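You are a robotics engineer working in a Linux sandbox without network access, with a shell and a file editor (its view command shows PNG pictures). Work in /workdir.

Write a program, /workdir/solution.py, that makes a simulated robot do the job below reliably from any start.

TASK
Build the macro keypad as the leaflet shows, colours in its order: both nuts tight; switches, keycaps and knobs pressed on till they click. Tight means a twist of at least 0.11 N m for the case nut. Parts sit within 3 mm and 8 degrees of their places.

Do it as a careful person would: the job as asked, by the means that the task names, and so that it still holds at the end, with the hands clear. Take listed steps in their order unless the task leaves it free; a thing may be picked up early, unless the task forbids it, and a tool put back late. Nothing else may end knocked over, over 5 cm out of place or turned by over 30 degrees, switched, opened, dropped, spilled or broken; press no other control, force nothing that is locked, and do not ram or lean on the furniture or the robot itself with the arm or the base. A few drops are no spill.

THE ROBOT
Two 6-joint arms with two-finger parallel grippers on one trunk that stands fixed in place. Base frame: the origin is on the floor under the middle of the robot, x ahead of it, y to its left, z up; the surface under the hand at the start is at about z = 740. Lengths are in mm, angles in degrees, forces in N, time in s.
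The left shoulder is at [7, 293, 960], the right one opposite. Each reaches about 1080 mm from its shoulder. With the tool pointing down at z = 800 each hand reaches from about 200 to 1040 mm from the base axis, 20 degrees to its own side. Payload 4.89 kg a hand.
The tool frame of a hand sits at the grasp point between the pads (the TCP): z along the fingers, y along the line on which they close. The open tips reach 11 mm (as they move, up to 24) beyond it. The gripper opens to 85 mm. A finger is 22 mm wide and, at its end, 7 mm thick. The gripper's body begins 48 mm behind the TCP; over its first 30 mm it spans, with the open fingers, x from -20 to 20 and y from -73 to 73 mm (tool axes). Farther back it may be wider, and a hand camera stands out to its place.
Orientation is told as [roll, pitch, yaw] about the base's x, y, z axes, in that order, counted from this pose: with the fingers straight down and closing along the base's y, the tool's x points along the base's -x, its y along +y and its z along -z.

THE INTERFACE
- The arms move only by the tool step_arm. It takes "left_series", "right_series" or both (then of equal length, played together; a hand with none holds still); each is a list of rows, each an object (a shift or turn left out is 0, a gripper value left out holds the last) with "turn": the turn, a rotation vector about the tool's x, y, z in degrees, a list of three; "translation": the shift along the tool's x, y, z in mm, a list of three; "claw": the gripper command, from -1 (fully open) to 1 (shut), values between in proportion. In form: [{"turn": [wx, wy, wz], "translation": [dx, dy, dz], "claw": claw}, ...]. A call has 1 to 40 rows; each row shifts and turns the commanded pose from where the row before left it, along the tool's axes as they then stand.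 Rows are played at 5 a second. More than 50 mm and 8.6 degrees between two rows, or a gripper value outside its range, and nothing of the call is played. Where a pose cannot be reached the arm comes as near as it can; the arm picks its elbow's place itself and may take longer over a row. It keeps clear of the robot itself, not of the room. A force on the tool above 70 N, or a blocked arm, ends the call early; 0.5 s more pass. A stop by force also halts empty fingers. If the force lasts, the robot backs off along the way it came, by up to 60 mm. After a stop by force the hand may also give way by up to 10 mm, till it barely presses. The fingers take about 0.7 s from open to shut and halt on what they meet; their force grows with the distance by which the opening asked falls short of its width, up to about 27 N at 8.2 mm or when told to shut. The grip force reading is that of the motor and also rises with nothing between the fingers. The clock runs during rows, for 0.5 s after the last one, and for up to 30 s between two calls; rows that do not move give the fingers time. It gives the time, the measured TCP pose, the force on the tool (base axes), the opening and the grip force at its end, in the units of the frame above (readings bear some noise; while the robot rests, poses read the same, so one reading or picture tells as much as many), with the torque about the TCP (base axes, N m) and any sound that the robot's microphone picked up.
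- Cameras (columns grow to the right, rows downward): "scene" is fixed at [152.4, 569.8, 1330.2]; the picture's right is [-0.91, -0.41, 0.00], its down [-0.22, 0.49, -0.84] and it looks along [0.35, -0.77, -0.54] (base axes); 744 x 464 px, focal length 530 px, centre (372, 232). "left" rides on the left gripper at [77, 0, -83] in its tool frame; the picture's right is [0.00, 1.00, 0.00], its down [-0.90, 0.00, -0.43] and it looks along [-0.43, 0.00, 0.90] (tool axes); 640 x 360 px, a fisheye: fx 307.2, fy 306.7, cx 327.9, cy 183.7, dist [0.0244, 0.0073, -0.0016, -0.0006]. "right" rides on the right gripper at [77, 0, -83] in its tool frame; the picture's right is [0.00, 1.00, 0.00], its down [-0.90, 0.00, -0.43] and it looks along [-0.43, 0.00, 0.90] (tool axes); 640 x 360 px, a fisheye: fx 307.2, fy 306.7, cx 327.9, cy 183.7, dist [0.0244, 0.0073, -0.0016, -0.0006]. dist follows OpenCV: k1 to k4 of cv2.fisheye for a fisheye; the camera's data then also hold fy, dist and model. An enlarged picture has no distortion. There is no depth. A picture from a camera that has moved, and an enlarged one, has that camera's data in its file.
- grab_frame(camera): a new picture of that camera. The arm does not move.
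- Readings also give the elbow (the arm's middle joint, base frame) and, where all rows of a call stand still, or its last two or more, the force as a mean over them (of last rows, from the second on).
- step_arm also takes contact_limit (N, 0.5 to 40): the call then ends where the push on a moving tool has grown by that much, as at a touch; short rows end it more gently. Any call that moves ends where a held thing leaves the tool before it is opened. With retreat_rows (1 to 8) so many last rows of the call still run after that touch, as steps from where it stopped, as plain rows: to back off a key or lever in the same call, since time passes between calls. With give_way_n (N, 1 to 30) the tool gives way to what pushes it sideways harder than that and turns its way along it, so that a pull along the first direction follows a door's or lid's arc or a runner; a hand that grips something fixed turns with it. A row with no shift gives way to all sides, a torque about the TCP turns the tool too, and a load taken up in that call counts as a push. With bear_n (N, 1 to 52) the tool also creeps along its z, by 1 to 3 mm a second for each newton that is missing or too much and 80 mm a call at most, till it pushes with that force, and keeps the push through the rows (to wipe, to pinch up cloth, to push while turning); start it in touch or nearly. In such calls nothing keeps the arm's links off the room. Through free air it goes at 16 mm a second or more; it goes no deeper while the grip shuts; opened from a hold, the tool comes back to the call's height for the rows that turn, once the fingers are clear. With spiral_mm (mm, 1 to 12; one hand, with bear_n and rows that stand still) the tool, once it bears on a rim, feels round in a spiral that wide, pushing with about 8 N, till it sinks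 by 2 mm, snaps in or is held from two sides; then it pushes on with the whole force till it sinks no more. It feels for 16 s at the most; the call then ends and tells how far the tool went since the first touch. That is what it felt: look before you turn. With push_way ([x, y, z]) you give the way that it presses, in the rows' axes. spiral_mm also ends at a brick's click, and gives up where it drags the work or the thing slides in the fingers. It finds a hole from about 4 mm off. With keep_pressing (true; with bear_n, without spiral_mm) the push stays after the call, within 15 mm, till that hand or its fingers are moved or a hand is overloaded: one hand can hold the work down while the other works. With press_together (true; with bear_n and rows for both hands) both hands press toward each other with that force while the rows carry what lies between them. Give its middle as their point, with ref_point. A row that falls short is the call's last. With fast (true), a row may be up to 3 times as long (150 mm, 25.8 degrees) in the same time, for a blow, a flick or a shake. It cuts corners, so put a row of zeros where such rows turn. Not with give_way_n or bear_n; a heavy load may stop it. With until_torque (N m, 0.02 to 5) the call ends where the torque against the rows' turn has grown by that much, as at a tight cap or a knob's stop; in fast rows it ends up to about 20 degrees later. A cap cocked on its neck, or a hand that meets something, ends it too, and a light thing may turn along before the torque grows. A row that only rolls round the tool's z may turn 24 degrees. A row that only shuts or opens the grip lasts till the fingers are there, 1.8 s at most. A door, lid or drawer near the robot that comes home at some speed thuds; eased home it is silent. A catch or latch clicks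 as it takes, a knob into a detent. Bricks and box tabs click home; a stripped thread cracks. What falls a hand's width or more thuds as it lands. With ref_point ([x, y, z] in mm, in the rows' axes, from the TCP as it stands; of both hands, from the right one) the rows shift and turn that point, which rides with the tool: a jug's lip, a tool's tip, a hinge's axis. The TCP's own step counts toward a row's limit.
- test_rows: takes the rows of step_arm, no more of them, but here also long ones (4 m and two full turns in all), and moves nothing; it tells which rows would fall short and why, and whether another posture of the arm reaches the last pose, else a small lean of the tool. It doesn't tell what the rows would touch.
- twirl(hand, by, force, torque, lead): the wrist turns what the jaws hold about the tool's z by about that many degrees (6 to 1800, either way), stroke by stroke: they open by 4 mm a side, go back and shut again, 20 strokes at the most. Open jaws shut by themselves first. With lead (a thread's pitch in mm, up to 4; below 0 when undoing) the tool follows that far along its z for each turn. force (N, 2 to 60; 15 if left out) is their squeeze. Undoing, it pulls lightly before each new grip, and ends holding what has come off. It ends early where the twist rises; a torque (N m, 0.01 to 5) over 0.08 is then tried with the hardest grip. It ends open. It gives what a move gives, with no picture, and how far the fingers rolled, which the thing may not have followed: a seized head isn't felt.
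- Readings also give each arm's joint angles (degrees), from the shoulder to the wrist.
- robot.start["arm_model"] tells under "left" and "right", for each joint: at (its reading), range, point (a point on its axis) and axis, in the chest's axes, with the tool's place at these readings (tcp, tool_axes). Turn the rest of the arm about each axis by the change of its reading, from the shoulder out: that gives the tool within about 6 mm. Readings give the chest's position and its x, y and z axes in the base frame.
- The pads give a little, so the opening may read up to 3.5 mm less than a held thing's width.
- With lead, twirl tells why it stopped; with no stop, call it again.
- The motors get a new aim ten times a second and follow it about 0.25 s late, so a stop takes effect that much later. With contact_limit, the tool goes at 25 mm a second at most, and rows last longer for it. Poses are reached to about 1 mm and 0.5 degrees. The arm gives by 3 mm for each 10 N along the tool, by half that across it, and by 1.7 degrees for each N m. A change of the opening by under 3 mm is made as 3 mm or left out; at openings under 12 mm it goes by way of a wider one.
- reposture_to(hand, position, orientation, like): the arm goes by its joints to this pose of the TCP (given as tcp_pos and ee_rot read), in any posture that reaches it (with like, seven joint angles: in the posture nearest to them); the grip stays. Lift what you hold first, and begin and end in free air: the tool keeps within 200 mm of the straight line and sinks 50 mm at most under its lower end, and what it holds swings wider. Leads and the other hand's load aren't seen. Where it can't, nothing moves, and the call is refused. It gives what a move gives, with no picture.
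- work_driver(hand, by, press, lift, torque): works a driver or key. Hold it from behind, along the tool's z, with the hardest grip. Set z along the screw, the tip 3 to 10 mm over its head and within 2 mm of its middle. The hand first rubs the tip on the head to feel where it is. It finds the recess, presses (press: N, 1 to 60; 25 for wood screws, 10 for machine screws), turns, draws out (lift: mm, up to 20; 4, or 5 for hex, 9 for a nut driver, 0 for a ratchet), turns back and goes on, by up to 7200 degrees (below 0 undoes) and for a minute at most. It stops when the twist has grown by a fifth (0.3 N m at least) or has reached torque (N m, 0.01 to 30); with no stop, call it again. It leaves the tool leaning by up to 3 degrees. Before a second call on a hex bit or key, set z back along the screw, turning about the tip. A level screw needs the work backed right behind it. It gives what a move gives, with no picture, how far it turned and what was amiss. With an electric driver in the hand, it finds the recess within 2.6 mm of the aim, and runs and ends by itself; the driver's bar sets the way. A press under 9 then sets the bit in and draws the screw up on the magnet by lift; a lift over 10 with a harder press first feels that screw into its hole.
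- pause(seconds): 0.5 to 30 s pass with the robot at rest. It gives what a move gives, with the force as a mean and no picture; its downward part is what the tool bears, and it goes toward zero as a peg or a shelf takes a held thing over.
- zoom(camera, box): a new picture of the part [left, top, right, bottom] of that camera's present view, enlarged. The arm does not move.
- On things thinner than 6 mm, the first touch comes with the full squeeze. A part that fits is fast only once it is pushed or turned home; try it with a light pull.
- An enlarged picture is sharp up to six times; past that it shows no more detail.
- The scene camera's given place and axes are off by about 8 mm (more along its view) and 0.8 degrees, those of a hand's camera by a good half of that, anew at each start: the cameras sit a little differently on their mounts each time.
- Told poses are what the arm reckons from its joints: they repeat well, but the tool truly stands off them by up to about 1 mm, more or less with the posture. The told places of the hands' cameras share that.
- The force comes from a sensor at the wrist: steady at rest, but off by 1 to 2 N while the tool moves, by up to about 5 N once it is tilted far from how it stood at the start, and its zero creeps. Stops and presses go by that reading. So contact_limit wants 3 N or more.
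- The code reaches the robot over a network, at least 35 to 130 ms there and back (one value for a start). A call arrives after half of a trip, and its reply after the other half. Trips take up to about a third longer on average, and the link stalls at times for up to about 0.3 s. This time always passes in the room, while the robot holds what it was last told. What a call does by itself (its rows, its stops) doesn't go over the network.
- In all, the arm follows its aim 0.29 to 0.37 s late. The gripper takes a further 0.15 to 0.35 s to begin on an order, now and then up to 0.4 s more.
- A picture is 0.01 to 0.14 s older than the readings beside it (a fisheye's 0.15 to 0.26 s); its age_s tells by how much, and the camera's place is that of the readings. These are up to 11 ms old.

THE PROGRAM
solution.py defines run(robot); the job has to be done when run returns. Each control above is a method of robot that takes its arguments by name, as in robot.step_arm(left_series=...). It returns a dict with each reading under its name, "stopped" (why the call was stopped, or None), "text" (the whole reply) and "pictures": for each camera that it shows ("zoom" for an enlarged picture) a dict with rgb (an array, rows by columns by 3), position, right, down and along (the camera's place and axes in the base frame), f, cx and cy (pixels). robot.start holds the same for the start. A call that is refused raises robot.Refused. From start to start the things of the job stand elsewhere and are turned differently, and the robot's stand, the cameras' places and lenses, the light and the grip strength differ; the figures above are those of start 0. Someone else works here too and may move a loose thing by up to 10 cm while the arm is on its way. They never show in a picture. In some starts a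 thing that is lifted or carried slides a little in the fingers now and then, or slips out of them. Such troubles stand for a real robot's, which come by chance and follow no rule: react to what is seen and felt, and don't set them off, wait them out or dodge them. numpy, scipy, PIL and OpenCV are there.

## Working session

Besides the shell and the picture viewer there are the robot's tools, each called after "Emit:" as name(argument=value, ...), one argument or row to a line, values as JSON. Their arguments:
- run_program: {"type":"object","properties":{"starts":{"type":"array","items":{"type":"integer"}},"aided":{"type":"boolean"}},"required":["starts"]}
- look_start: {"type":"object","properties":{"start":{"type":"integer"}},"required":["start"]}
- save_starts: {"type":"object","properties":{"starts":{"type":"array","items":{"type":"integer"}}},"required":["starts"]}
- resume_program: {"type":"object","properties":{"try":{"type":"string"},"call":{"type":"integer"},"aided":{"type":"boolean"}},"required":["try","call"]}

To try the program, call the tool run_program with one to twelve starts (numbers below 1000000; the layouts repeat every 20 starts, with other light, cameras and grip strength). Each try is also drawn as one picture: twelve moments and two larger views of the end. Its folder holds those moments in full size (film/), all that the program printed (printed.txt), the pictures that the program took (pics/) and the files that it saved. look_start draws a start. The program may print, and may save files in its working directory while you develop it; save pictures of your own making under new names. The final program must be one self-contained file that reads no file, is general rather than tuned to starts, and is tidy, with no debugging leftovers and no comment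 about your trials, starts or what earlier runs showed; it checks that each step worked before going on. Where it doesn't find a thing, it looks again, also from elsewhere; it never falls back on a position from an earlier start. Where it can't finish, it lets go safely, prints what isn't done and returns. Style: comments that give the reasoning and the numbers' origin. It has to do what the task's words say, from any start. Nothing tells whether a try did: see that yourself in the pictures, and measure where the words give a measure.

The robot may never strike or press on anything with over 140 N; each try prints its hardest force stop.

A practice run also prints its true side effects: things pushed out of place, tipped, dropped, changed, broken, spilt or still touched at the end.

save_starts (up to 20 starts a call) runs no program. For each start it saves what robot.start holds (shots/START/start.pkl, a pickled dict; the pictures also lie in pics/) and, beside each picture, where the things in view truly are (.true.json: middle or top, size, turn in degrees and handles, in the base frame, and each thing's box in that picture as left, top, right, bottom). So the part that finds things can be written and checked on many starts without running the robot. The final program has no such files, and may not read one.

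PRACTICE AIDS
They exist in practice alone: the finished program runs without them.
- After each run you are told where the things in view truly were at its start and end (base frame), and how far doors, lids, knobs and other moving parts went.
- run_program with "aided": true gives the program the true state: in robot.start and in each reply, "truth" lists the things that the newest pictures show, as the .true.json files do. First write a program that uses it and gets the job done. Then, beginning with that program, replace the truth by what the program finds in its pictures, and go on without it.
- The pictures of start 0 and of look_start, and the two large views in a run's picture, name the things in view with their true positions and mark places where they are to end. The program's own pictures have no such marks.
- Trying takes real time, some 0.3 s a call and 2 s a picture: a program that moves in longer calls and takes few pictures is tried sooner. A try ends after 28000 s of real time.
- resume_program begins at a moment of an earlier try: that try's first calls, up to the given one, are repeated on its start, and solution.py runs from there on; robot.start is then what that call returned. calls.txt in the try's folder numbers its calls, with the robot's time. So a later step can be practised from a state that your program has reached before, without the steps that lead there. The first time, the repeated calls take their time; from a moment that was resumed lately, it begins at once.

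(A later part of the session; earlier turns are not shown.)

```bash
cd /workdir; cat src/70_job.py
```

```text
# ---------------------------------------------------------------------------------------------
# The job.
# ---------------------------------------------------------------------------------------------

ATTEMPTS = 6  # for each part
NUT_TORQUE = 0.16  # N m: half as much again as the 0.11 asked for, for the sensor's error
CLICK_FORCES = (22, 33, 40)  # N: push fits take 6 to 30
# A part that sticks on its rim is tried again at these shifts, about as large as its play.
SEARCH = [(0, 0)] + [turn(Z * way)[:2, 0] * r for r in (0.9, 1.8) for way in range(0, 360, 60)]


def steps(colours):
    """The leaflet's steps: each part's name, and its seat in the case's frame."""
    return ([(name, (*at, POCKET_Z)) for name, at in POCKETS.items()]
            + [("board", (0, 0, BOARD_Z)), ("plate", (0, 0, PLATE_Z))]
            + [("nut", (*at, PLATE_TOP)) for at in STUDS]
            + [("switch", (*at, PLATE_Z)) for at in KEYS]
            + [(f"{colour} cap", (*at, PLATE_Z + 14.5)) for colour, at in zip(colours, KEYS)]
            + [("knob", (*at, PLATE_Z + 9.3)) for at in SHAFTS])


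class Builder(Handler):
    def __init__(self, robot):
        super().__init__(robot)
        self.steps = steps(CAP_HUES)  # until the leaflet is read

    def build(self):
        self.get_ready()
        self.survey()
        self.steps = steps(self.read_leaflet())
        for name, place in self.steps[len(self.bench.built):]:
            for attempt in range(1, ATTEMPTS + 1):
                try:
                    if attempt > 1:
                        self.empty_hands()
                        self.survey(attempt - 1)
                    self.build_in(name, Pose(place))
                    break
                except Trouble as trouble:
                    print(f"{name}, attempt {attempt}: {trouble}")
                    if attempt == ATTEMPTS:
                        raise

    def build_in(self, name, seat):
        """Brings a part to its seat; first uncovers it or sets it right if need be."""
        bench = self.bench
        for _ in range(7):
            thing, grasp = self.choose(name, seat)
            grasp = grasp or self.plan_relay(thing) or self.plan_look(thing)
            self.approach(thing, grasp)
            if str(thing) == name and self.has_gone_in(thing, seat):
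                return self.finish_off(thing, grasp.hand, seat)
            grasp = self.plan_direct(thing, seat)[0] if str(thing) == name else None
            if grasp:
                self.pick(thing, grasp)
                return self.put_in(grasp, seat)
            if not bench.lying_on(thing):
                self.relay(thing)
        raise Trouble(f"the {name} couldn't be brought into a good hold")

    def choose(self, name, seat):
        """The thing to take next, which may be one that is in the way, and a direct grasp if it has one."""
        bench = self.bench
        if bench.uncovered:
            self.survey()
        found = ([thing for thing in bench.things if bench.over_keypad(thing.middle)]
                 or [thing for thing in bench.things if str(thing) == name]
                 or [thing for thing in bench.things if thing.kind is BOARD and thing.pose.p[2] > MAT_Z + 4])
        if not found:  # nor does the board lie on something that may be this part
            raise Trouble(f"no {name} is to be seen")
        plans = [(self.plan_direct(thing, seat) if str(thing) == name else (None, np.inf), thing) for thing in found]
        (grasp, _), thing = min(plans, key=lambda plan: plan[0][1])
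        return next(((other, None) for other in bench.lying_on(thing)), (thing, grasp))

    def has_gone_in(self, thing, seat):
        """Whether a part that was let go or lost already sits in its seat, if not yet home."""
        place = (self.bench.keypad.pose * seat).inverse() * thing.pose
        slack = FITTINGS[thing.kind].stop if thing.kind in SMALL else 0
        return np.hypot(*place.p[:2]) < 3 and place.p[2] < slack + 2.5 and place.tilt < 8

    def finish_off(self, thing, hand, seat):
        """Tightens or presses home a part that was found in its seat."""
        seat = min((seat * like for like in likenesses(thing.kind)),
                   key=lambda place: abs(wrap((self.bench.keypad.pose * place).yaw - thing.pose.yaw)))
        if thing.kind is NUT:
            grasp = self.plan_direct(thing, seat)[0]
            if grasp is None:
                raise Trouble("there is no room to turn the nut")
            hand = grasp.hand
            self.reach_for(thing, grasp)
            self.tighten(hand)
            hand.move(hand.aim.back(HOVER), step=20)
        self.bench.things.remove(thing)
        self.make_fast(hand, thing, seat, hand.clicks)

    def find_keypad(self, views, seat):
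        """Case and mat are loose, so the keypad is measured anew around each seat."""
        keypad = self.bench.keypad
        pose, quality = fit_keypad(self.bench.face, keypad.pose, views, keypad.pose(seat.p))
        if quality < 0.4:
            raise Trouble("the keypad isn't where it was")
        keypad.pose = pose

    def check_hold(self, hand):
        """Measures how the part sits in the fingers now."""
        kind, expected = hand.thing.kind, hand.pose * hand.hold
        views = self.views_of(hand, kind, expected)
        for view in views:
            view.blockers.pop()  # the part itself
        # The fingers fix the part along y. A small part's tilt is only good to 2 degrees in one view.
        small = kind in SMALL
        freedom = (2, 0.5, 2, 1, 3, 1) if small else (3, 1, 3, 3, 5, 3)
        pose, quality = refine(kind, expected, views, freedom, (4, 3, 2, 1.2, 0.7, 0.5), hand.pose.R)
        shift = pose(kind.middle) - expected(kind.middle)
        tilt = angle(pose.R[:, 2], expected.R[:, 2])
        hand.hold = hand.pose.inverse() * (expected.shifted(shift) if small and tilt < 4 else pose)
        if quality < 0.4 or np.linalg.norm(shift) > (4.5 if small else 8) or tilt > (5 if small else 8):
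            raise Trouble(f"the {hand.thing} has slid in the fingers")

    def put_in(self, grasp, seat):
        bench, hand, thing = self.bench, grasp.hand, grasp.hand.thing
        kind, fitting = thing.kind, FITTINGS[thing.kind]
        seat = self.plan_seat(kind, grasp, seat)[0]
        if seat is None:
            raise Trouble(f"there is no room to bring the {thing} to its seat")

        def tool(height, shift=(0, 0)):
            return bench.keypad.pose * seat.shifted([*shift, height]) * hand.hold.inverse()

        hover = tool(fitting.rim + 35)
        if kind not in SMALL:  # a large part would hide the case; it waits on the side away from the camera
            hover = hover.shifted(bench.keypad.pose.R[:, 0] * (60 if hover.R[0, 0] < 0.5 else -60))
        self.travel(hand, hover)
        self.find_keypad(self.views_of(hand, kind, bench.keypad.pose * seat, 150), seat)
        self.check_hold(hand)
        if kind not in SMALL:
            hand.move(tool(fitting.rim + 35))
        clicks = hand.clicks
        for shift in SEARCH:
            hand.move(tool(fitting.rim + 4, shift), step=20)
            lowest = fitting.stop - 1.5 * (kind in SMALL)
            height = lowest + hand.feel_to(tool(lowest, shift), 2)
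            if height < fitting.stop + min(2.4, (fitting.rim - fitting.stop) / 2):
                break
            hand.move(hand.aim.back(fitting.rim + 4 - height))
        else:
            raise Trouble(f"the {thing} doesn't go in")
        if kind is NUT:
            self.tighten(hand)
        else:
            if kind in (SWITCH, CAP) and hand.clicks == clicks:  # a knob would slide in the fingers first
                hand.press(CLICK_FORCES[0])
            hand.let_go(3.5)
        hand.move(hand.aim.back(HOVER), step=20)
        self.make_fast(hand, thing, seat, clicks)

    def make_fast(self, hand, thing, seat, clicks):
        """Presses on a part that was let go unless it has clicked, and checks that it is home."""
        if thing.kind in (SWITCH, CAP, KNOB) and hand.clicks == clicks:
            self.check_seated(hand, thing, seat, FITTINGS[thing.kind].stop + 2)
            if not self.press_home(hand, thing.kind, seat):
                print(f"No click was heard from the {thing}.")
        self.check_seated(hand, thing, seat, 2.2)
        self.bench.add_built(thing, seat)

    def press_home(self, hand, kind, seat):
        """Presses on a part's top with the shut fingers; tells whether it clicked."""
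        top = seat.p + Z * (kind.points[:, 2].max() + tip_depth(0))
        # Closed along the row of keys, the fingertips are narrower than the key pitch.
        tools = [self.bench.keypad.pose * Pose(top, turn(Z * yaw) @ DOWN) for yaw in (0, 180)]
        tool = cheapest([(0, tool) for tool in tools], lambda tool: self.risk(hand, tool, 0))[0]
        if tool is None:
            raise Trouble(f"there is no room to press on the {kind.name}")
        clicks = hand.clicks
        self.travel(hand, tool.back(HOVER), 0)
        hand.move(tool.back(10), step=20)
        hand.feel_to(tool.back(-1), 2)
        for force in CLICK_FORCES:
            if hand.clicks == clicks:
                hand.press(force)
        hand.move(tool.back(HOVER - 15), step=20)
        hand.set_width(40)
        return hand.clicks > clicks

    def tighten(self, hand):
        """Screws the nut down its stud, 6 turns of 1 mm, till the twist has risen as asked."""
        hand.thing = None
        for _ in range(5):  # a call lasts a minute at most, which is about two and a half turns
            hand.read(self.robot.twirl(hand=hand.side, by=1800, force=15, torque=NUT_TORQUE, lead=1))
            hand.aim = hand.pose
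            if "rose" in hand.stopped:
                return
        raise Trouble("the nut doesn't get tight")

    def seat_error(self, hand, kind, seat):
        """Looks at a seat: how far from it the part lies (infinite if it isn't seen there)."""
        bench = self.bench
        views = self.views_of(hand, kind, bench.keypad.pose * seat, 110 if kind.radius < 100 else None)
        if kind.radius < 100:
            for view in views:
                view.blockers.append((kind, bench.keypad.pose * seat))
            self.find_keypad(views, seat)
            for view in views:
                view.blockers.pop()
        for view in views:
            view.blockers.append((bench.keypad.kind, bench.keypad.pose))
        expected = bench.keypad.pose * seat
        pose, quality = refine(kind, expected, views, (0.5, 0.5, 3, 2, 2, 2), (3, 2, 1.2, 0.7, 0.5))
        return np.linalg.norm(pose(kind.middle) - expected(kind.middle)) if quality > 0.35 else np.inf

    def check_seated(self, hand, thing, seat, tolerance):
        """Looks at the part that was let go, in doubt also from straight above."""
        if self.seat_error(hand, thing.kind, seat) > tolerance:
            self.travel(hand, self.raised(hand, hand.aim * Pose((-55, 0, -15)), TRAVEL_Z))
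            if self.seat_error(hand, thing.kind, seat) > tolerance + 0.8:
                raise Trouble(f"the {thing} isn't home")

    def empty_hands(self):
        """Backs out of any touch, and sets down what is held."""
        for hand in self.hands:
            if hand.aim.p[2] < TRAVEL_Z - 20:
                hand.move(hand.aim.back(25), step=15)
            if hand.thing:
                grasp = Grasp(hand, hand.hold.inverse(), hand.width)
                self.set_down(hand, self.plan_setting_down(hand.thing, grasp, hand.pose.p))

    def withdraw(self):
        """Ends with the hands empty and clear, as far as they can be moved."""
        for step in [self.empty_hands] + [functools.partial(self.park, hand) for hand in self.hands]:
            try:
                step()
            except Trouble as trouble:
                print(trouble)


def run(robot):
    builder = Builder(robot)
    try:
        builder.build()
    except Trouble as trouble:
        left = [name for name, _ in builder.steps[len(builder.bench.built):]]
        print(f"Stopped because {trouble}. Not built in: {', '.join(left)}.")
    builder.withdraw()
```

```bash
cd /workdir; cat src/40_hand.py src/50_bench.py
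```

```text
# ---------------------------------------------------------------------------------------------
# A hand: its form, its reach, its moves and its camera. The gripper's sizes were measured in
# pictures of it; the arm's come from robot.start["arm_model"].
# ---------------------------------------------------------------------------------------------

FULL_WIDTH = 85.2
CAMERA_TILT = 25.5
MOUNT = Pose([76.8, 0, -83.1], turn(Y * -CAMERA_TILT) @ turn(Z * 90))  # the camera in the tool frame, as told
ARM_BASE = np.array([60, 420, 0])  # the left arm's, from the chest
ARM_OFFSET, ARM_LENGTH, WRIST_LINK, TOOL_LENGTH, WRIST_RADIUS = 134, 817, 100, 242, 55


def tip_depth(width):
    """How far the tips reach beyond the TCP: they swing on links of 57.5 mm."""
    return np.sqrt(57.49 ** 2 - (width / 2 - 5.7) ** 2) - 33


def box(x, y, z):
    return np.array(list(itertools.product(x, y, z)), float)


@functools.lru_cache(None)
def fingers(width):
    """The fingers' shape in the tool frame, at an opening in whole mm."""
    tip, solids = tip_depth(width), []
    for side in (1, -1):
        def y(*beyond):
            return side * (width / 2 + np.array(beyond))
        pad = box((-11, 11), y(0, 6.5), (tip, tip - 37))
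        holder = [box((-7.5, 7.5), y(6.5, 11), [tip - 6.5]), box((-7.5, 7.5), y(6.5, 13), (tip - 12, tip - 40))]
        links = [box((-14, 14), y(0, 13), [tip - 37]), box((-14, 14), y(0, 30), (tip - 47, tip - 55)),
                 box((-20, 20), (side * 10, side * 73), (-62, -72))]
        solids += [[pad], holder, links]
    return Shape(solids)


@functools.lru_cache(None)
def gripper(width):
    """The fingers with all that is behind them."""
    body = [box((-20, 20), (-37, 37), [-60]), circle(37.5, -100), circle(40, -190)]
    plug = box((-54, -30), (-18, 18), (-85, -122))
    camera = [box([x], (-15, 15), [z]) for x, z in ((89, -85), (99, -106), (63, -94), (73, -120))]
    return Shape([[solid] for solid in fingers(width).solids] + [body, [plug], camera])


def finger_edges(width):
    """Points on the pads' outline as the hand's camera sees it.

    Gives them with the outline's direction and with the direction away from the black gripper.
    """
    tip, lines = tip_depth(width), []
    for s in (1, -1):
        y = s * (width / 2 + 0.02)
        lines += [((11, y + s * 1.5, tip - 3.17), (11, y + s * 5.5, tip - 3.17), Z, 5),
                  ((11, y + s * 6.48, tip - 4), (11, y + s * 6.48, tip - 7), s * Y, 3),
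                  ((6, y, tip + 0.35), (-6, y, tip + 0.35), -s * Y, 6),
                  ((-11, y, tip - 6), (-11, y, tip - 34), -s * Y, 14),
                  ((-11, y + s * 0.8, tip - 37), (-11, y + s * 2.2, tip - 37), -Z, 3)]
    rows = [(point, unit(np.subtract(b, a)), out) for a, b, out, count in lines for point in np.linspace(a, b, count)]
    return [np.array(column) for column in zip(*rows)]


def fit_mount(views, widths):
    """Where the camera truly sits, from pictures of the fingers, and the share of edges met."""
    def mount(x):
        return MOUNT * Pose(x[:3], turn(x[3:]))

    def seen(view, x):
        return View(None, view.f, view.centre, mount(x))

    def outward(view, x, points, directions, out):
        uv, normal = seen(view, x).normals(points, directions)
        return uv, normal * np.sign(((seen(view, x).project(points + 0.1 * out) - uv) * normal).sum(1))[:, None]

    models = [finger_edges(width) for width in widths]
    greys = [view.rgb.mean(2).astype(np.float32) for view in views]
    # First every shift of up to 13 mm, for the most steps from dark to bright across the outline.
    shifts, score = box(*[np.arange(-13, 14.0)] * 3), 0
    for view, grey, model in zip(views, greys, models):
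        normal = outward(view, np.zeros(6), *model)[1]
        uv = seen(view, np.zeros(6)).project(model[0] - (shifts @ MOUNT.R.T)[:, None])
        image = cv2.GaussianBlur(np.log(grey + 10), (0, 0), 2)
        score = score + np.clip(sample(image, uv + 3 * normal) - sample(image, uv - 3 * normal), -0.5, 0.5).sum(1)
    x = np.r_[shifts[np.argmax(score)], 0, 0, 0]
    for span in (7, 4, 2.5):
        found = []
        for view, grey, model in zip(views, greys, models):
            uv, normal = outward(view, x, *model)
            k = np.arange(-span - 1, span + 1.01, 0.5)
            profile = sample(cv2.GaussianBlur(grey, (0, 0), 1), uv[:, None] + normal[:, None] * k[:, None])
            rise = profile[:, 2:] - profile[:, :-2]
            best = np.clip(np.argmax(rise, 1), 1, rise.shape[1] - 2)
            offset, height, peaked = peak_of(rise, best)
            found.append((uv + normal * (k[best + 1] + 0.5 * offset)[:, None], normal, peaked & (height > 3)))

        def errors(x):
            return np.concatenate([((seen(view, x).project(model[0]) - uv) * normal).sum(1) * good
                                   for view, model, (uv, normal, good) in zip(views, models, found)] + [0.3 * x[3:]])
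        x = least_squares(errors, x, loss="cauchy", f_scale=span / 8).x
    met = (np.abs(errors(x)[:-3]) < 0.7) & np.concatenate([good for _, _, good in found])
    # The fingers' sizes fix the fit only up to a constant; this one makes views from all sides agree.
    return mount(x + [0, -0.15, -0.7, -0.12, 0, 0]), met.mean()


class Hand:
    def __init__(self, robot, side):
        self.robot, self.side, self.sign = robot, side, 1 if side == "left" else -1
        self.base = robot.start["chest position"] + ARM_BASE * [1, self.sign, 1]
        self.mount, self.white = MOUNT, np.ones(3)
        self.thing = self.hold = None  # what it holds, and that thing's pose in the tool frame
        self.grip_width = self.clicks = 0
        self.read(robot.start)
        self.aim = self.pose  # the commanded pose, from which the next row goes on

    def read(self, reply):
        self.stopped = reply.get("stopped") or ""
        self.clicks += any(sound in reply.get("text", "").partition("heard")[2] for sound in ("snap", "click"))
        turned = Rotation.from_euler("xyz", reply[self.side + "_ee_rot"], degrees=True).as_matrix()
        self.pose = Pose(reply[self.side + "_tcp_pos"], turned @ DOWN)
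        self.width = reply[self.side + "_width"]
        self.force = np.array(reply[self.side + "_force"])

    # Reach

    def arm_axes(self, p, z):
        """The wrist's centre, the arm's sideways axis and the axis of the wrist's middle joint."""
        wrist = p - TOOL_LENGTH * z
        out = wrist - self.base
        heading = np.arctan2(out[1], out[0]) + self.sign * np.arcsin(min(1, ARM_OFFSET / np.hypot(*out[:2])))
        across = np.array([-np.sin(heading), np.cos(heading), 0])
        return wrist, across, unit(np.cross(z, across))

    def unrolled(self, p, z):
        """The tool's axes with the last joint at zero."""
        x = -self.arm_axes(p, z)[2]
        return np.c_[x, np.cross(z, x), z]

    def roll(self, pose):
        return Pose(R=self.unrolled(pose.p, pose.R[:, 2]).T @ pose.R).yaw

    def wrist_points(self, pose):
        wrist, across, middle = self.arm_axes(pose.p, pose.R[:, 2])
        inner = wrist - WRIST_LINK * middle
        return np.array([wrist, inner, inner + self.sign * ARM_OFFSET * across])

    def reaches(self, pose):
        """With some way left to the stretched arm, the straight wrist and the roll's end at 175."""
        across = self.arm_axes(pose.p, pose.R[:, 2])[1]
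        stretch = np.linalg.norm(self.wrist_points(pose)[2] - self.base)
        return 200 < stretch < ARM_LENGTH - 10 and abs(pose.R[:, 2] @ across) < 0.93 and abs(self.roll(pose)) < 168

    # Moves

    def way(self, start, goal, step=45):
        """Poses along a straight line, one for each row. The roll never goes round its far end."""
        tilt = turn_vector(turn_onto(start.R[:, 2], goal.R[:, 2]))
        first, last = self.roll(start), self.roll(goal)
        count = max(1, int(np.ceil(np.linalg.norm(goal.p - start.p) / step)))
        while True:
            poses = []
            for t in np.arange(1, count + 1) / count:
                p, z = start.p + t * (goal.p - start.p), turn(t * tilt) @ start.R[:, 2]
                poses.append(Pose(p, self.unrolled(p, z) @ turn(Z * (first + t * (last - first)))))
            largest = max(np.linalg.norm(turn_vector(a.R.T @ b.R)) for a, b in zip([start] + poses, poses))
            if largest < 8.3:
                return poses
            count = max(count + 1, int(count * largest / 8.3))

    def rows(self, poses, width=None):
        rows = []
        for pose in poses:
            step = self.aim.inverse() * pose
            rows.append({"translation": step.p.tolist(), "turn": turn_vector(step.R).tolist()})
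            self.aim = pose
        if width is not None:  # the opening is nearly linear in the command; these points are measured
            rows[0]["claw"] = float(np.interp(width, (0, 17.2, 30.4, 42.4, 64.3, FULL_WIDTH),
                                              (1, 0.6, 0.3, 0, -0.5, -1)))
        return rows

    def settle(self):
        """Keeps the aim true to where the arm says that it is."""
        off, turned = self.pose.p - self.aim.p, turn_vector(self.pose.R @ self.aim.R.T)
        if np.linalg.norm(off) > 2.5 or np.linalg.norm(turned) > 1:
            self.aim = self.pose
        elif np.linalg.norm(self.force) < 3:  # the arm scatters by 0.3 mm, so only a share is taken over
            self.aim = Pose(self.aim.p + 0.4 * off, turn(0.4 * turned) @ self.aim.R)

    def play(self, rows, **options):
        try:
            self.read(self.robot.step_arm(**{self.side + "_series": rows}, **options))
        except self.robot.Refused as refusal:
            self.aim = self.pose
            raise Trouble(f"a move was refused: {refusal}")
        if "the measured one" in self.stopped:
            self.aim = self.pose
        elif self.stopped or "bear_n" in options:  # the aim ends as far along the tool as it got
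            self.aim = self.aim.shifted(self.aim.R[:, 2] * (self.aim.inverse()(self.pose.p))[2])
        self.settle()
        if self.thing and self.width < self.grip_width - 4:
            lost, self.thing = self.thing, None
            raise Trouble(f"the {lost} left the fingers")

    def follow(self, poses, width=None):
        """Goes through free air; the last rows stand still, so that the arm catches up."""
        poses, stops = poses + 2 * poses[-1:], 0
        while poses:
            leg, poses = poses[:40], poses[40:]
            self.play(self.rows(leg, width))
            if self.stopped:
                stops += 1
                if "left the tool" not in self.stopped or stops > 2:
                    raise Trouble(f"the {self.side} arm was stopped: {self.stopped}")
                # Something came free that only touched the fingers, or what is held is still there.
                k = np.argmin([np.linalg.norm(pose.p - self.pose.p) for pose in leg])
                poses = self.way(self.aim, leg[k]) + leg[k:] + poses

    def move(self, goal, width=None, step=45):
        self.follow(self.way(self.aim, goal, step), width)

    def feel_to(self, goal, step):
        """Goes slowly along the tool and stops at a touch. Gives the way that is left."""
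        self.play(self.rows(self.way(self.aim, goal, step) + [goal]), contact_limit=5)
        return float(self.pose.inverse()(goal.p)[2])

    def press(self, force):
        """Pushes along the tool for a second."""
        self.play([{}] * 5, bear_n=force)

    def set_width(self, width):
        self.play(self.rows([self.aim], width))
        if self.stopped:  # a rebound of the fingers counts as a loss and ends the call
            self.play(self.rows([self.aim], width))

    def let_go(self, gap):
        self.thing = None
        self.set_width(min(FULL_WIDTH, self.width + 2 * gap))

    # Camera

    def zoom(self, u, v, half):
        """Enlarges a square of the camera's frame, as near to a pixel as the frame allows."""
        u, v = np.clip((u, v), half, (640 - half, 360 - half)).tolist()
        picture = self.robot.zoom(camera=self.side, box=[u - half, v - half, u + half, v + half])["pictures"]["zoom"]
        blockers = [(fingers(round(self.width)), self.pose)]
        if self.thing:
            blockers.append((self.thing.kind, self.pose * self.hold))
        # The tool's reading is steadier than the camera's told place. Pixel centres lie at halves.
        return View(np.float32(picture["rgb"] / self.white), picture["f"],
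                    (picture["cx"] - 0.5, picture["cy"] - 0.5), self.pose * self.mount, blockers)

    def look(self, point, size):
        """An enlarged picture about `size` mm wide around a point."""
        ray = (self.pose * self.mount).inverse()(point)
        off_axis = np.radians(angle(ray, Z))
        uv = np.array([327.9, 183.7]) + 307 * off_axis * (1 + 0.0244 * off_axis ** 2) * unit(ray[:2])
        return self.zoom(*uv, min(179, round(307 * np.arctan(size / 2 / np.linalg.norm(ray)))))

    def calibrate(self):
        """Finds the camera's true place from the fingers; they need a bright ground behind them."""
        views, widths = [], []
        for width in (FULL_WIDTH, 42.4):
            self.set_width(width)
            views.append(self.zoom(328, 290, 160))
            widths.append(self.width)
        self.mount, met = fit_mount(views, widths)
        return met


# ---------------------------------------------------------------------------------------------
# The bench: what is known to lie where, and how much room there is.
# ---------------------------------------------------------------------------------------------

class Bench:
    def __init__(self):
        self.keypad = Thing(CASE, Pose())  # the case with all that is in it, as one thing
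        self.face = CASE  # what shows on top of it, which is what the next part has to meet
        self.built = []  # the parts that are in place, with their poses in the case's frame
        self.things = []  # the loose parts
        self.phantoms = []  # things of a survey that a close look didn't find
        self.uncovered = False  # whether something that lay on other things was lifted since the survey
        self.mat = self.leaflet = None
        self.map = self.clutter = None  # an overhead picture, and the depth (mm) inside other things

    def add_built(self, thing, seat):
        self.built.append(Thing(thing.kind, seat, thing.colour))
        self.keypad.kind = combined([Thing(CASE, Pose())] + self.built)
        on_top = [part for part in self.built if part.pose.p[2] >= PLATE_Z]
        self.face = combined([Thing(PINS, Pose())] + on_top) if on_top else self.keypad.kind

    # Reading the survey

    def read(self, views, middle):
        """Makes the list of things anew from survey pictures taken around the given point."""
        def hide(shape, pose):
            for view in views:
                view.blockers.append((shape, pose))

        self.things, self.uncovered = [], False
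        self.map = Overhead(views, middle, (360, 500), MAT_Z + 8, 1.0)
        if self.mat is None:  # mat and leaflet stand square to the bench, the leaflet behind the mat
            square = np.arange(-8, 9.0)
            self.mat = find_large(MAT, views, middle, TABLE_Z, (130, 200), square)[0]
            self.leaflet = find_large(LEAFLET, views, self.mat((144 + 45, 0, 0)), TABLE_Z, (35, 120), square)[0]
        hide(LEAFLET, self.leaflet.shifted(X * 12))  # its pictures look like parts; its foot may touch one
        self.find_case(views, middle)
        rags = self.find_rags(views, middle)
        # A part that slipped may lie on the keypad. All others are found best with the keypad hidden.
        large = [kind for kind in (BOARD, PLATE, BATTERY, WEIGHT) if not any(part.kind is kind for part in self.built)]
        fallen = {kind: self.find_part(kind, views, self.keypad.pose.p + Z * 18, (50, 130)) for kind in large}
        top = Overhead(views, self.keypad.pose.p, (70, 160), MAT_Z + PLATE_TOP + 8, 1.0)
        guesses = [self.guesses_at(views, top, spot) for spot in small_spots(top) if self.over_keypad(spot)]
        hide(self.keypad.kind, self.keypad.pose)
        for kind in large:
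            found = self.find_part(kind, views, np.r_[middle[:2], MAT_Z + 5 * (kind is BOARD)], (320, 450))
            thing, quality = max(found, fallen[kind], key=lambda pair: pair[1])
            if quality:
                self.things.append(thing)
                hide(kind, thing.pose)
        top = Overhead(views, middle, (360, 500), MAT_Z + 8, 1.0)
        self.share_out(guesses + [self.guesses_at(views, self.map, spot) for spot in small_spots(top)])
        self.find_clutter(top, rags)

    def find_case(self, views, middle):
        pose, quality = find_large(self.keypad.kind, views, middle, MAT_Z, (250, 350))
        if quality < 0.2:
            raise Trouble("the case can't be seen")
        # Its outline is the same both ways round. While it is empty its bright studs tell the way.
        ends = (pose, pose * Pose(R=turn(Z * 180)))
        if self.built:
            self.keypad.pose = min(ends, key=lambda end: abs(wrap(end.yaw - self.keypad.pose.yaw)))
        else:
            studs = Shape(STUD_RODS)
            self.keypad.pose = min(ends, key=lambda end: paint_of(CASE, pixels_of(studs, end, views)).mean())

    def find_rags(self, views, middle):
        """Coloured patches wider than any part. They are kept out of the search for parts."""
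        top = Overhead(views, middle, (360, 500), MAT_Z + 8, 1.0)
        patches = np.uint8(coloured(top.rgb, 0.3) & top.clear)
        cores = cv2.morphologyEx(patches, cv2.MORPH_OPEN, cv2.getStructuringElement(cv2.MORPH_ELLIPSE, (65, 65)))
        for outline in cv2.findContours(cores, cv2.RETR_EXTERNAL, cv2.CHAIN_APPROX_SIMPLE)[0]:
            rim = top.ground(cv2.approxPolyDP(cv2.convexHull(outline), 3, True)[:, 0], top.z)
            for view in views:
                view.blockers.append((Shape([[rim, rim - Z]]), Pose()))
        return cores > 0

    def find_part(self, kind, views, middle, reach):
        """A large part around a point, and the quality; that is 0 unless the part is plain to see."""
        loose = (10, 10, 6, 3, 5, 20) if kind is BOARD else FLAT  # the board may be propped up
        pose = find_large(kind, views, middle, middle[2], reach, freedom=loose)[0]
        heights = BOARD_HEIGHTS if kind is BOARD and not self.over_keypad(pose.p) else self.supports(pose.p)
        pose, quality = max((find_large(kind, views, pose.p, z, 15, freedom=loose) for z in heights), key=lambda fit: fit[1])
        if kind is PLATE:  # it has no colour, and other long edges pass for its outline
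            plain = quality > 0.3 and refine(PLATE_HOLES, pose, views, (0.5, 0.5, 0, 0, 0, 0.2), (1,))[1] > 0.25
        else:
            inside, around = (paint_of(kind, pixels_of(kind, pose, views, around)).mean() for around in (False, True))
            plain = quality > 0.15 and inside - around > 0.35
        return Thing(kind, pose), quality * plain

    def guesses_at(self, views, top, spot):
        """For each small part that may lie at a spot: its score and the thing."""
        views = sorted((view for view in views if view.shows(spot + circle(12, 0)).mean() > 0.6),
                       key=lambda view: angle(view.camera.p - spot, Z))
        views = views[:1] + [view for view in views if np.linalg.norm(view.camera.p - views[0].camera.p) > 20][:1]
        guesses = {}
        for kind, bonus in likely_kinds(top, spot).items() if views else ():
            pose, score = fit_small(kind, views, spot, self.supports(spot))
            thing = Thing(kind, pose, cap_colour(pose, views) if kind is CAP else None)
            built = [Thing(part.kind, self.keypad.pose * part.pose) for part in self.built if part.kind is kind]
            if all(np.linalg.norm((part.middle - thing.middle)[:2]) > 8 for part in built):
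                doubts = sum(other.kind is kind and np.linalg.norm(other.middle - thing.middle) < 10
                             for other in self.phantoms)
                guesses[str(thing)] = (score + bonus - 0.25 * doubts - 0.2 * self.over_keypad(spot), thing)
        return guesses

    def share_out(self, guesses):
        """Gives each small part that is still wanted one of the spots, for the best sum of scores."""
        wanted = ["nut", "knob"] * 2 + ["switch"] * 6 + [f"{colour} cap" for colour in CAP_HUES]
        for thing in self.built:
            if thing.kind in SMALL:
                wanted.remove(str(thing))
        scores = np.array([[guess.get(name, (0, None))[0] for name in wanted] for guess in guesses])
        for k, slot in zip(*linear_sum_assignment(-scores.reshape(len(guesses), len(wanted)))):
            if scores[k, slot] > 0.85:
                self.things.append(guesses[k][wanted[slot]][1])

    def find_clutter(self, top, rags):
        """Whatever else is coloured or dark, such as rags and the board's rests."""
        value = self.map.rgb.max(2)
        usual = cv2.medianBlur(np.uint8(np.clip(value, 0, 255)), 61)
        odd = (coloured(self.map.rgb, 0.35) | (value < 0.5 * usual)) & top.clear
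        for thing in self.things:
            odd &= ~self.map.cover(thing.kind, thing.pose, 6)
        odd = cv2.morphologyEx(np.uint8(odd), cv2.MORPH_OPEN, np.ones((6, 6))) | rags
        odd = cv2.morphologyEx(odd, cv2.MORPH_CLOSE, np.ones((9, 9)))
        self.clutter = cv2.distanceTransform(odd, cv2.DIST_L2, 5) - cv2.distanceTransform(1 - odd, cv2.DIST_L2, 5)

    # Room

    def on_mat(self, points):
        """How far inside the mat's rim points are; negative outside."""
        return -(np.abs(self.mat.inverse()(points)[..., :2]) - MAT.points.max(0)[:2]).max(-1)

    def floors(self, point):
        """The heights on which something at this point may rest."""
        inside = self.on_mat(point)
        return [z for z, possible in ((MAT_Z, inside > -5), (TABLE_Z, inside < 5)) if possible]

    def over_keypad(self, point):
        return bool((np.abs(self.keypad.pose.inverse()(point)[:2]) < CASE.points.max(0)[:2] + 2).all())

    def supports(self, point):
        """Like floors, but on the keypad its levels: holes, plate, switches, caps; or pockets, tray, rim."""
        if not self.over_keypad(point):
            return self.floors(point)
        plate = any(part.kind is PLATE for part in self.built)
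        return [MAT_Z + z for z in ((PLATE_Z + 1, PLATE_TOP, 32, 43.5) if plate else (POCKET_Z, BOARD_Z, PLATE_Z, 20.3))]

    def room(self, points, limit, without=None):
        """How near points come to anything rigid, up to a limit. The floor counts only if touched."""
        if points[:, 2].min() < TABLE_Z + 1:
            return -1.0
        limit = (-self.on_mat(points[points[:, 2] < MAT_Z + 1])).min(initial=limit)
        for thing in [self.keypad, Thing(LEAFLET, self.leaflet)] + self.things:
            if thing is not without:
                limit = thing.kind.distance(thing.pose, points, limit)
        return limit

    def clutter_depth(self, points):
        """How far points reach into the clutter, taken as heaps as steep as a crumpled rag."""
        inside = sample(self.clutter, self.map.project(points)[:, None])[:, 0]
        heap = np.minimum(np.minimum(3 * (inside + 2), 11 + 0.8 * inside), 150)
        return float(np.minimum(inside + 2, TABLE_Z + heap - points[:, 2]).max())

    def lying_on(self, thing):
        """The loose things that cover some of this one."""
        above = np.vstack([thing.pose(thing.kind.cloud) + Z * lift for lift in (4, 8, 14)])
        return [other for other in self.things if other.middle[2] > thing.middle[2] + 3
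                and other.kind.distance(other.pose, above, 2) < 1]

    def free_places(self, kind, R):
        """Poses with these axes in which a part lies flat and free, with the room that is left."""
        # No farther from the mat than the parts were laid out, so that the bench is there.
        for spot in self.mat(box(np.arange(-270, 130, 15), np.arange(-330, 331, 15), [0])):
            floor = self.floors(spot)[0]
            pose = kind.resting(R, spot, floor)
            outline = pose(kind.cloud)
            inside = self.on_mat(outline)
            if (inside.min() > 6 or inside.max() < -10) and self.clutter_depth(outline * [1, 1, 0]) < -8:
                room = self.room(outline + 2 * Z, 25)
                if room > 7:
                    yield pose, room
```

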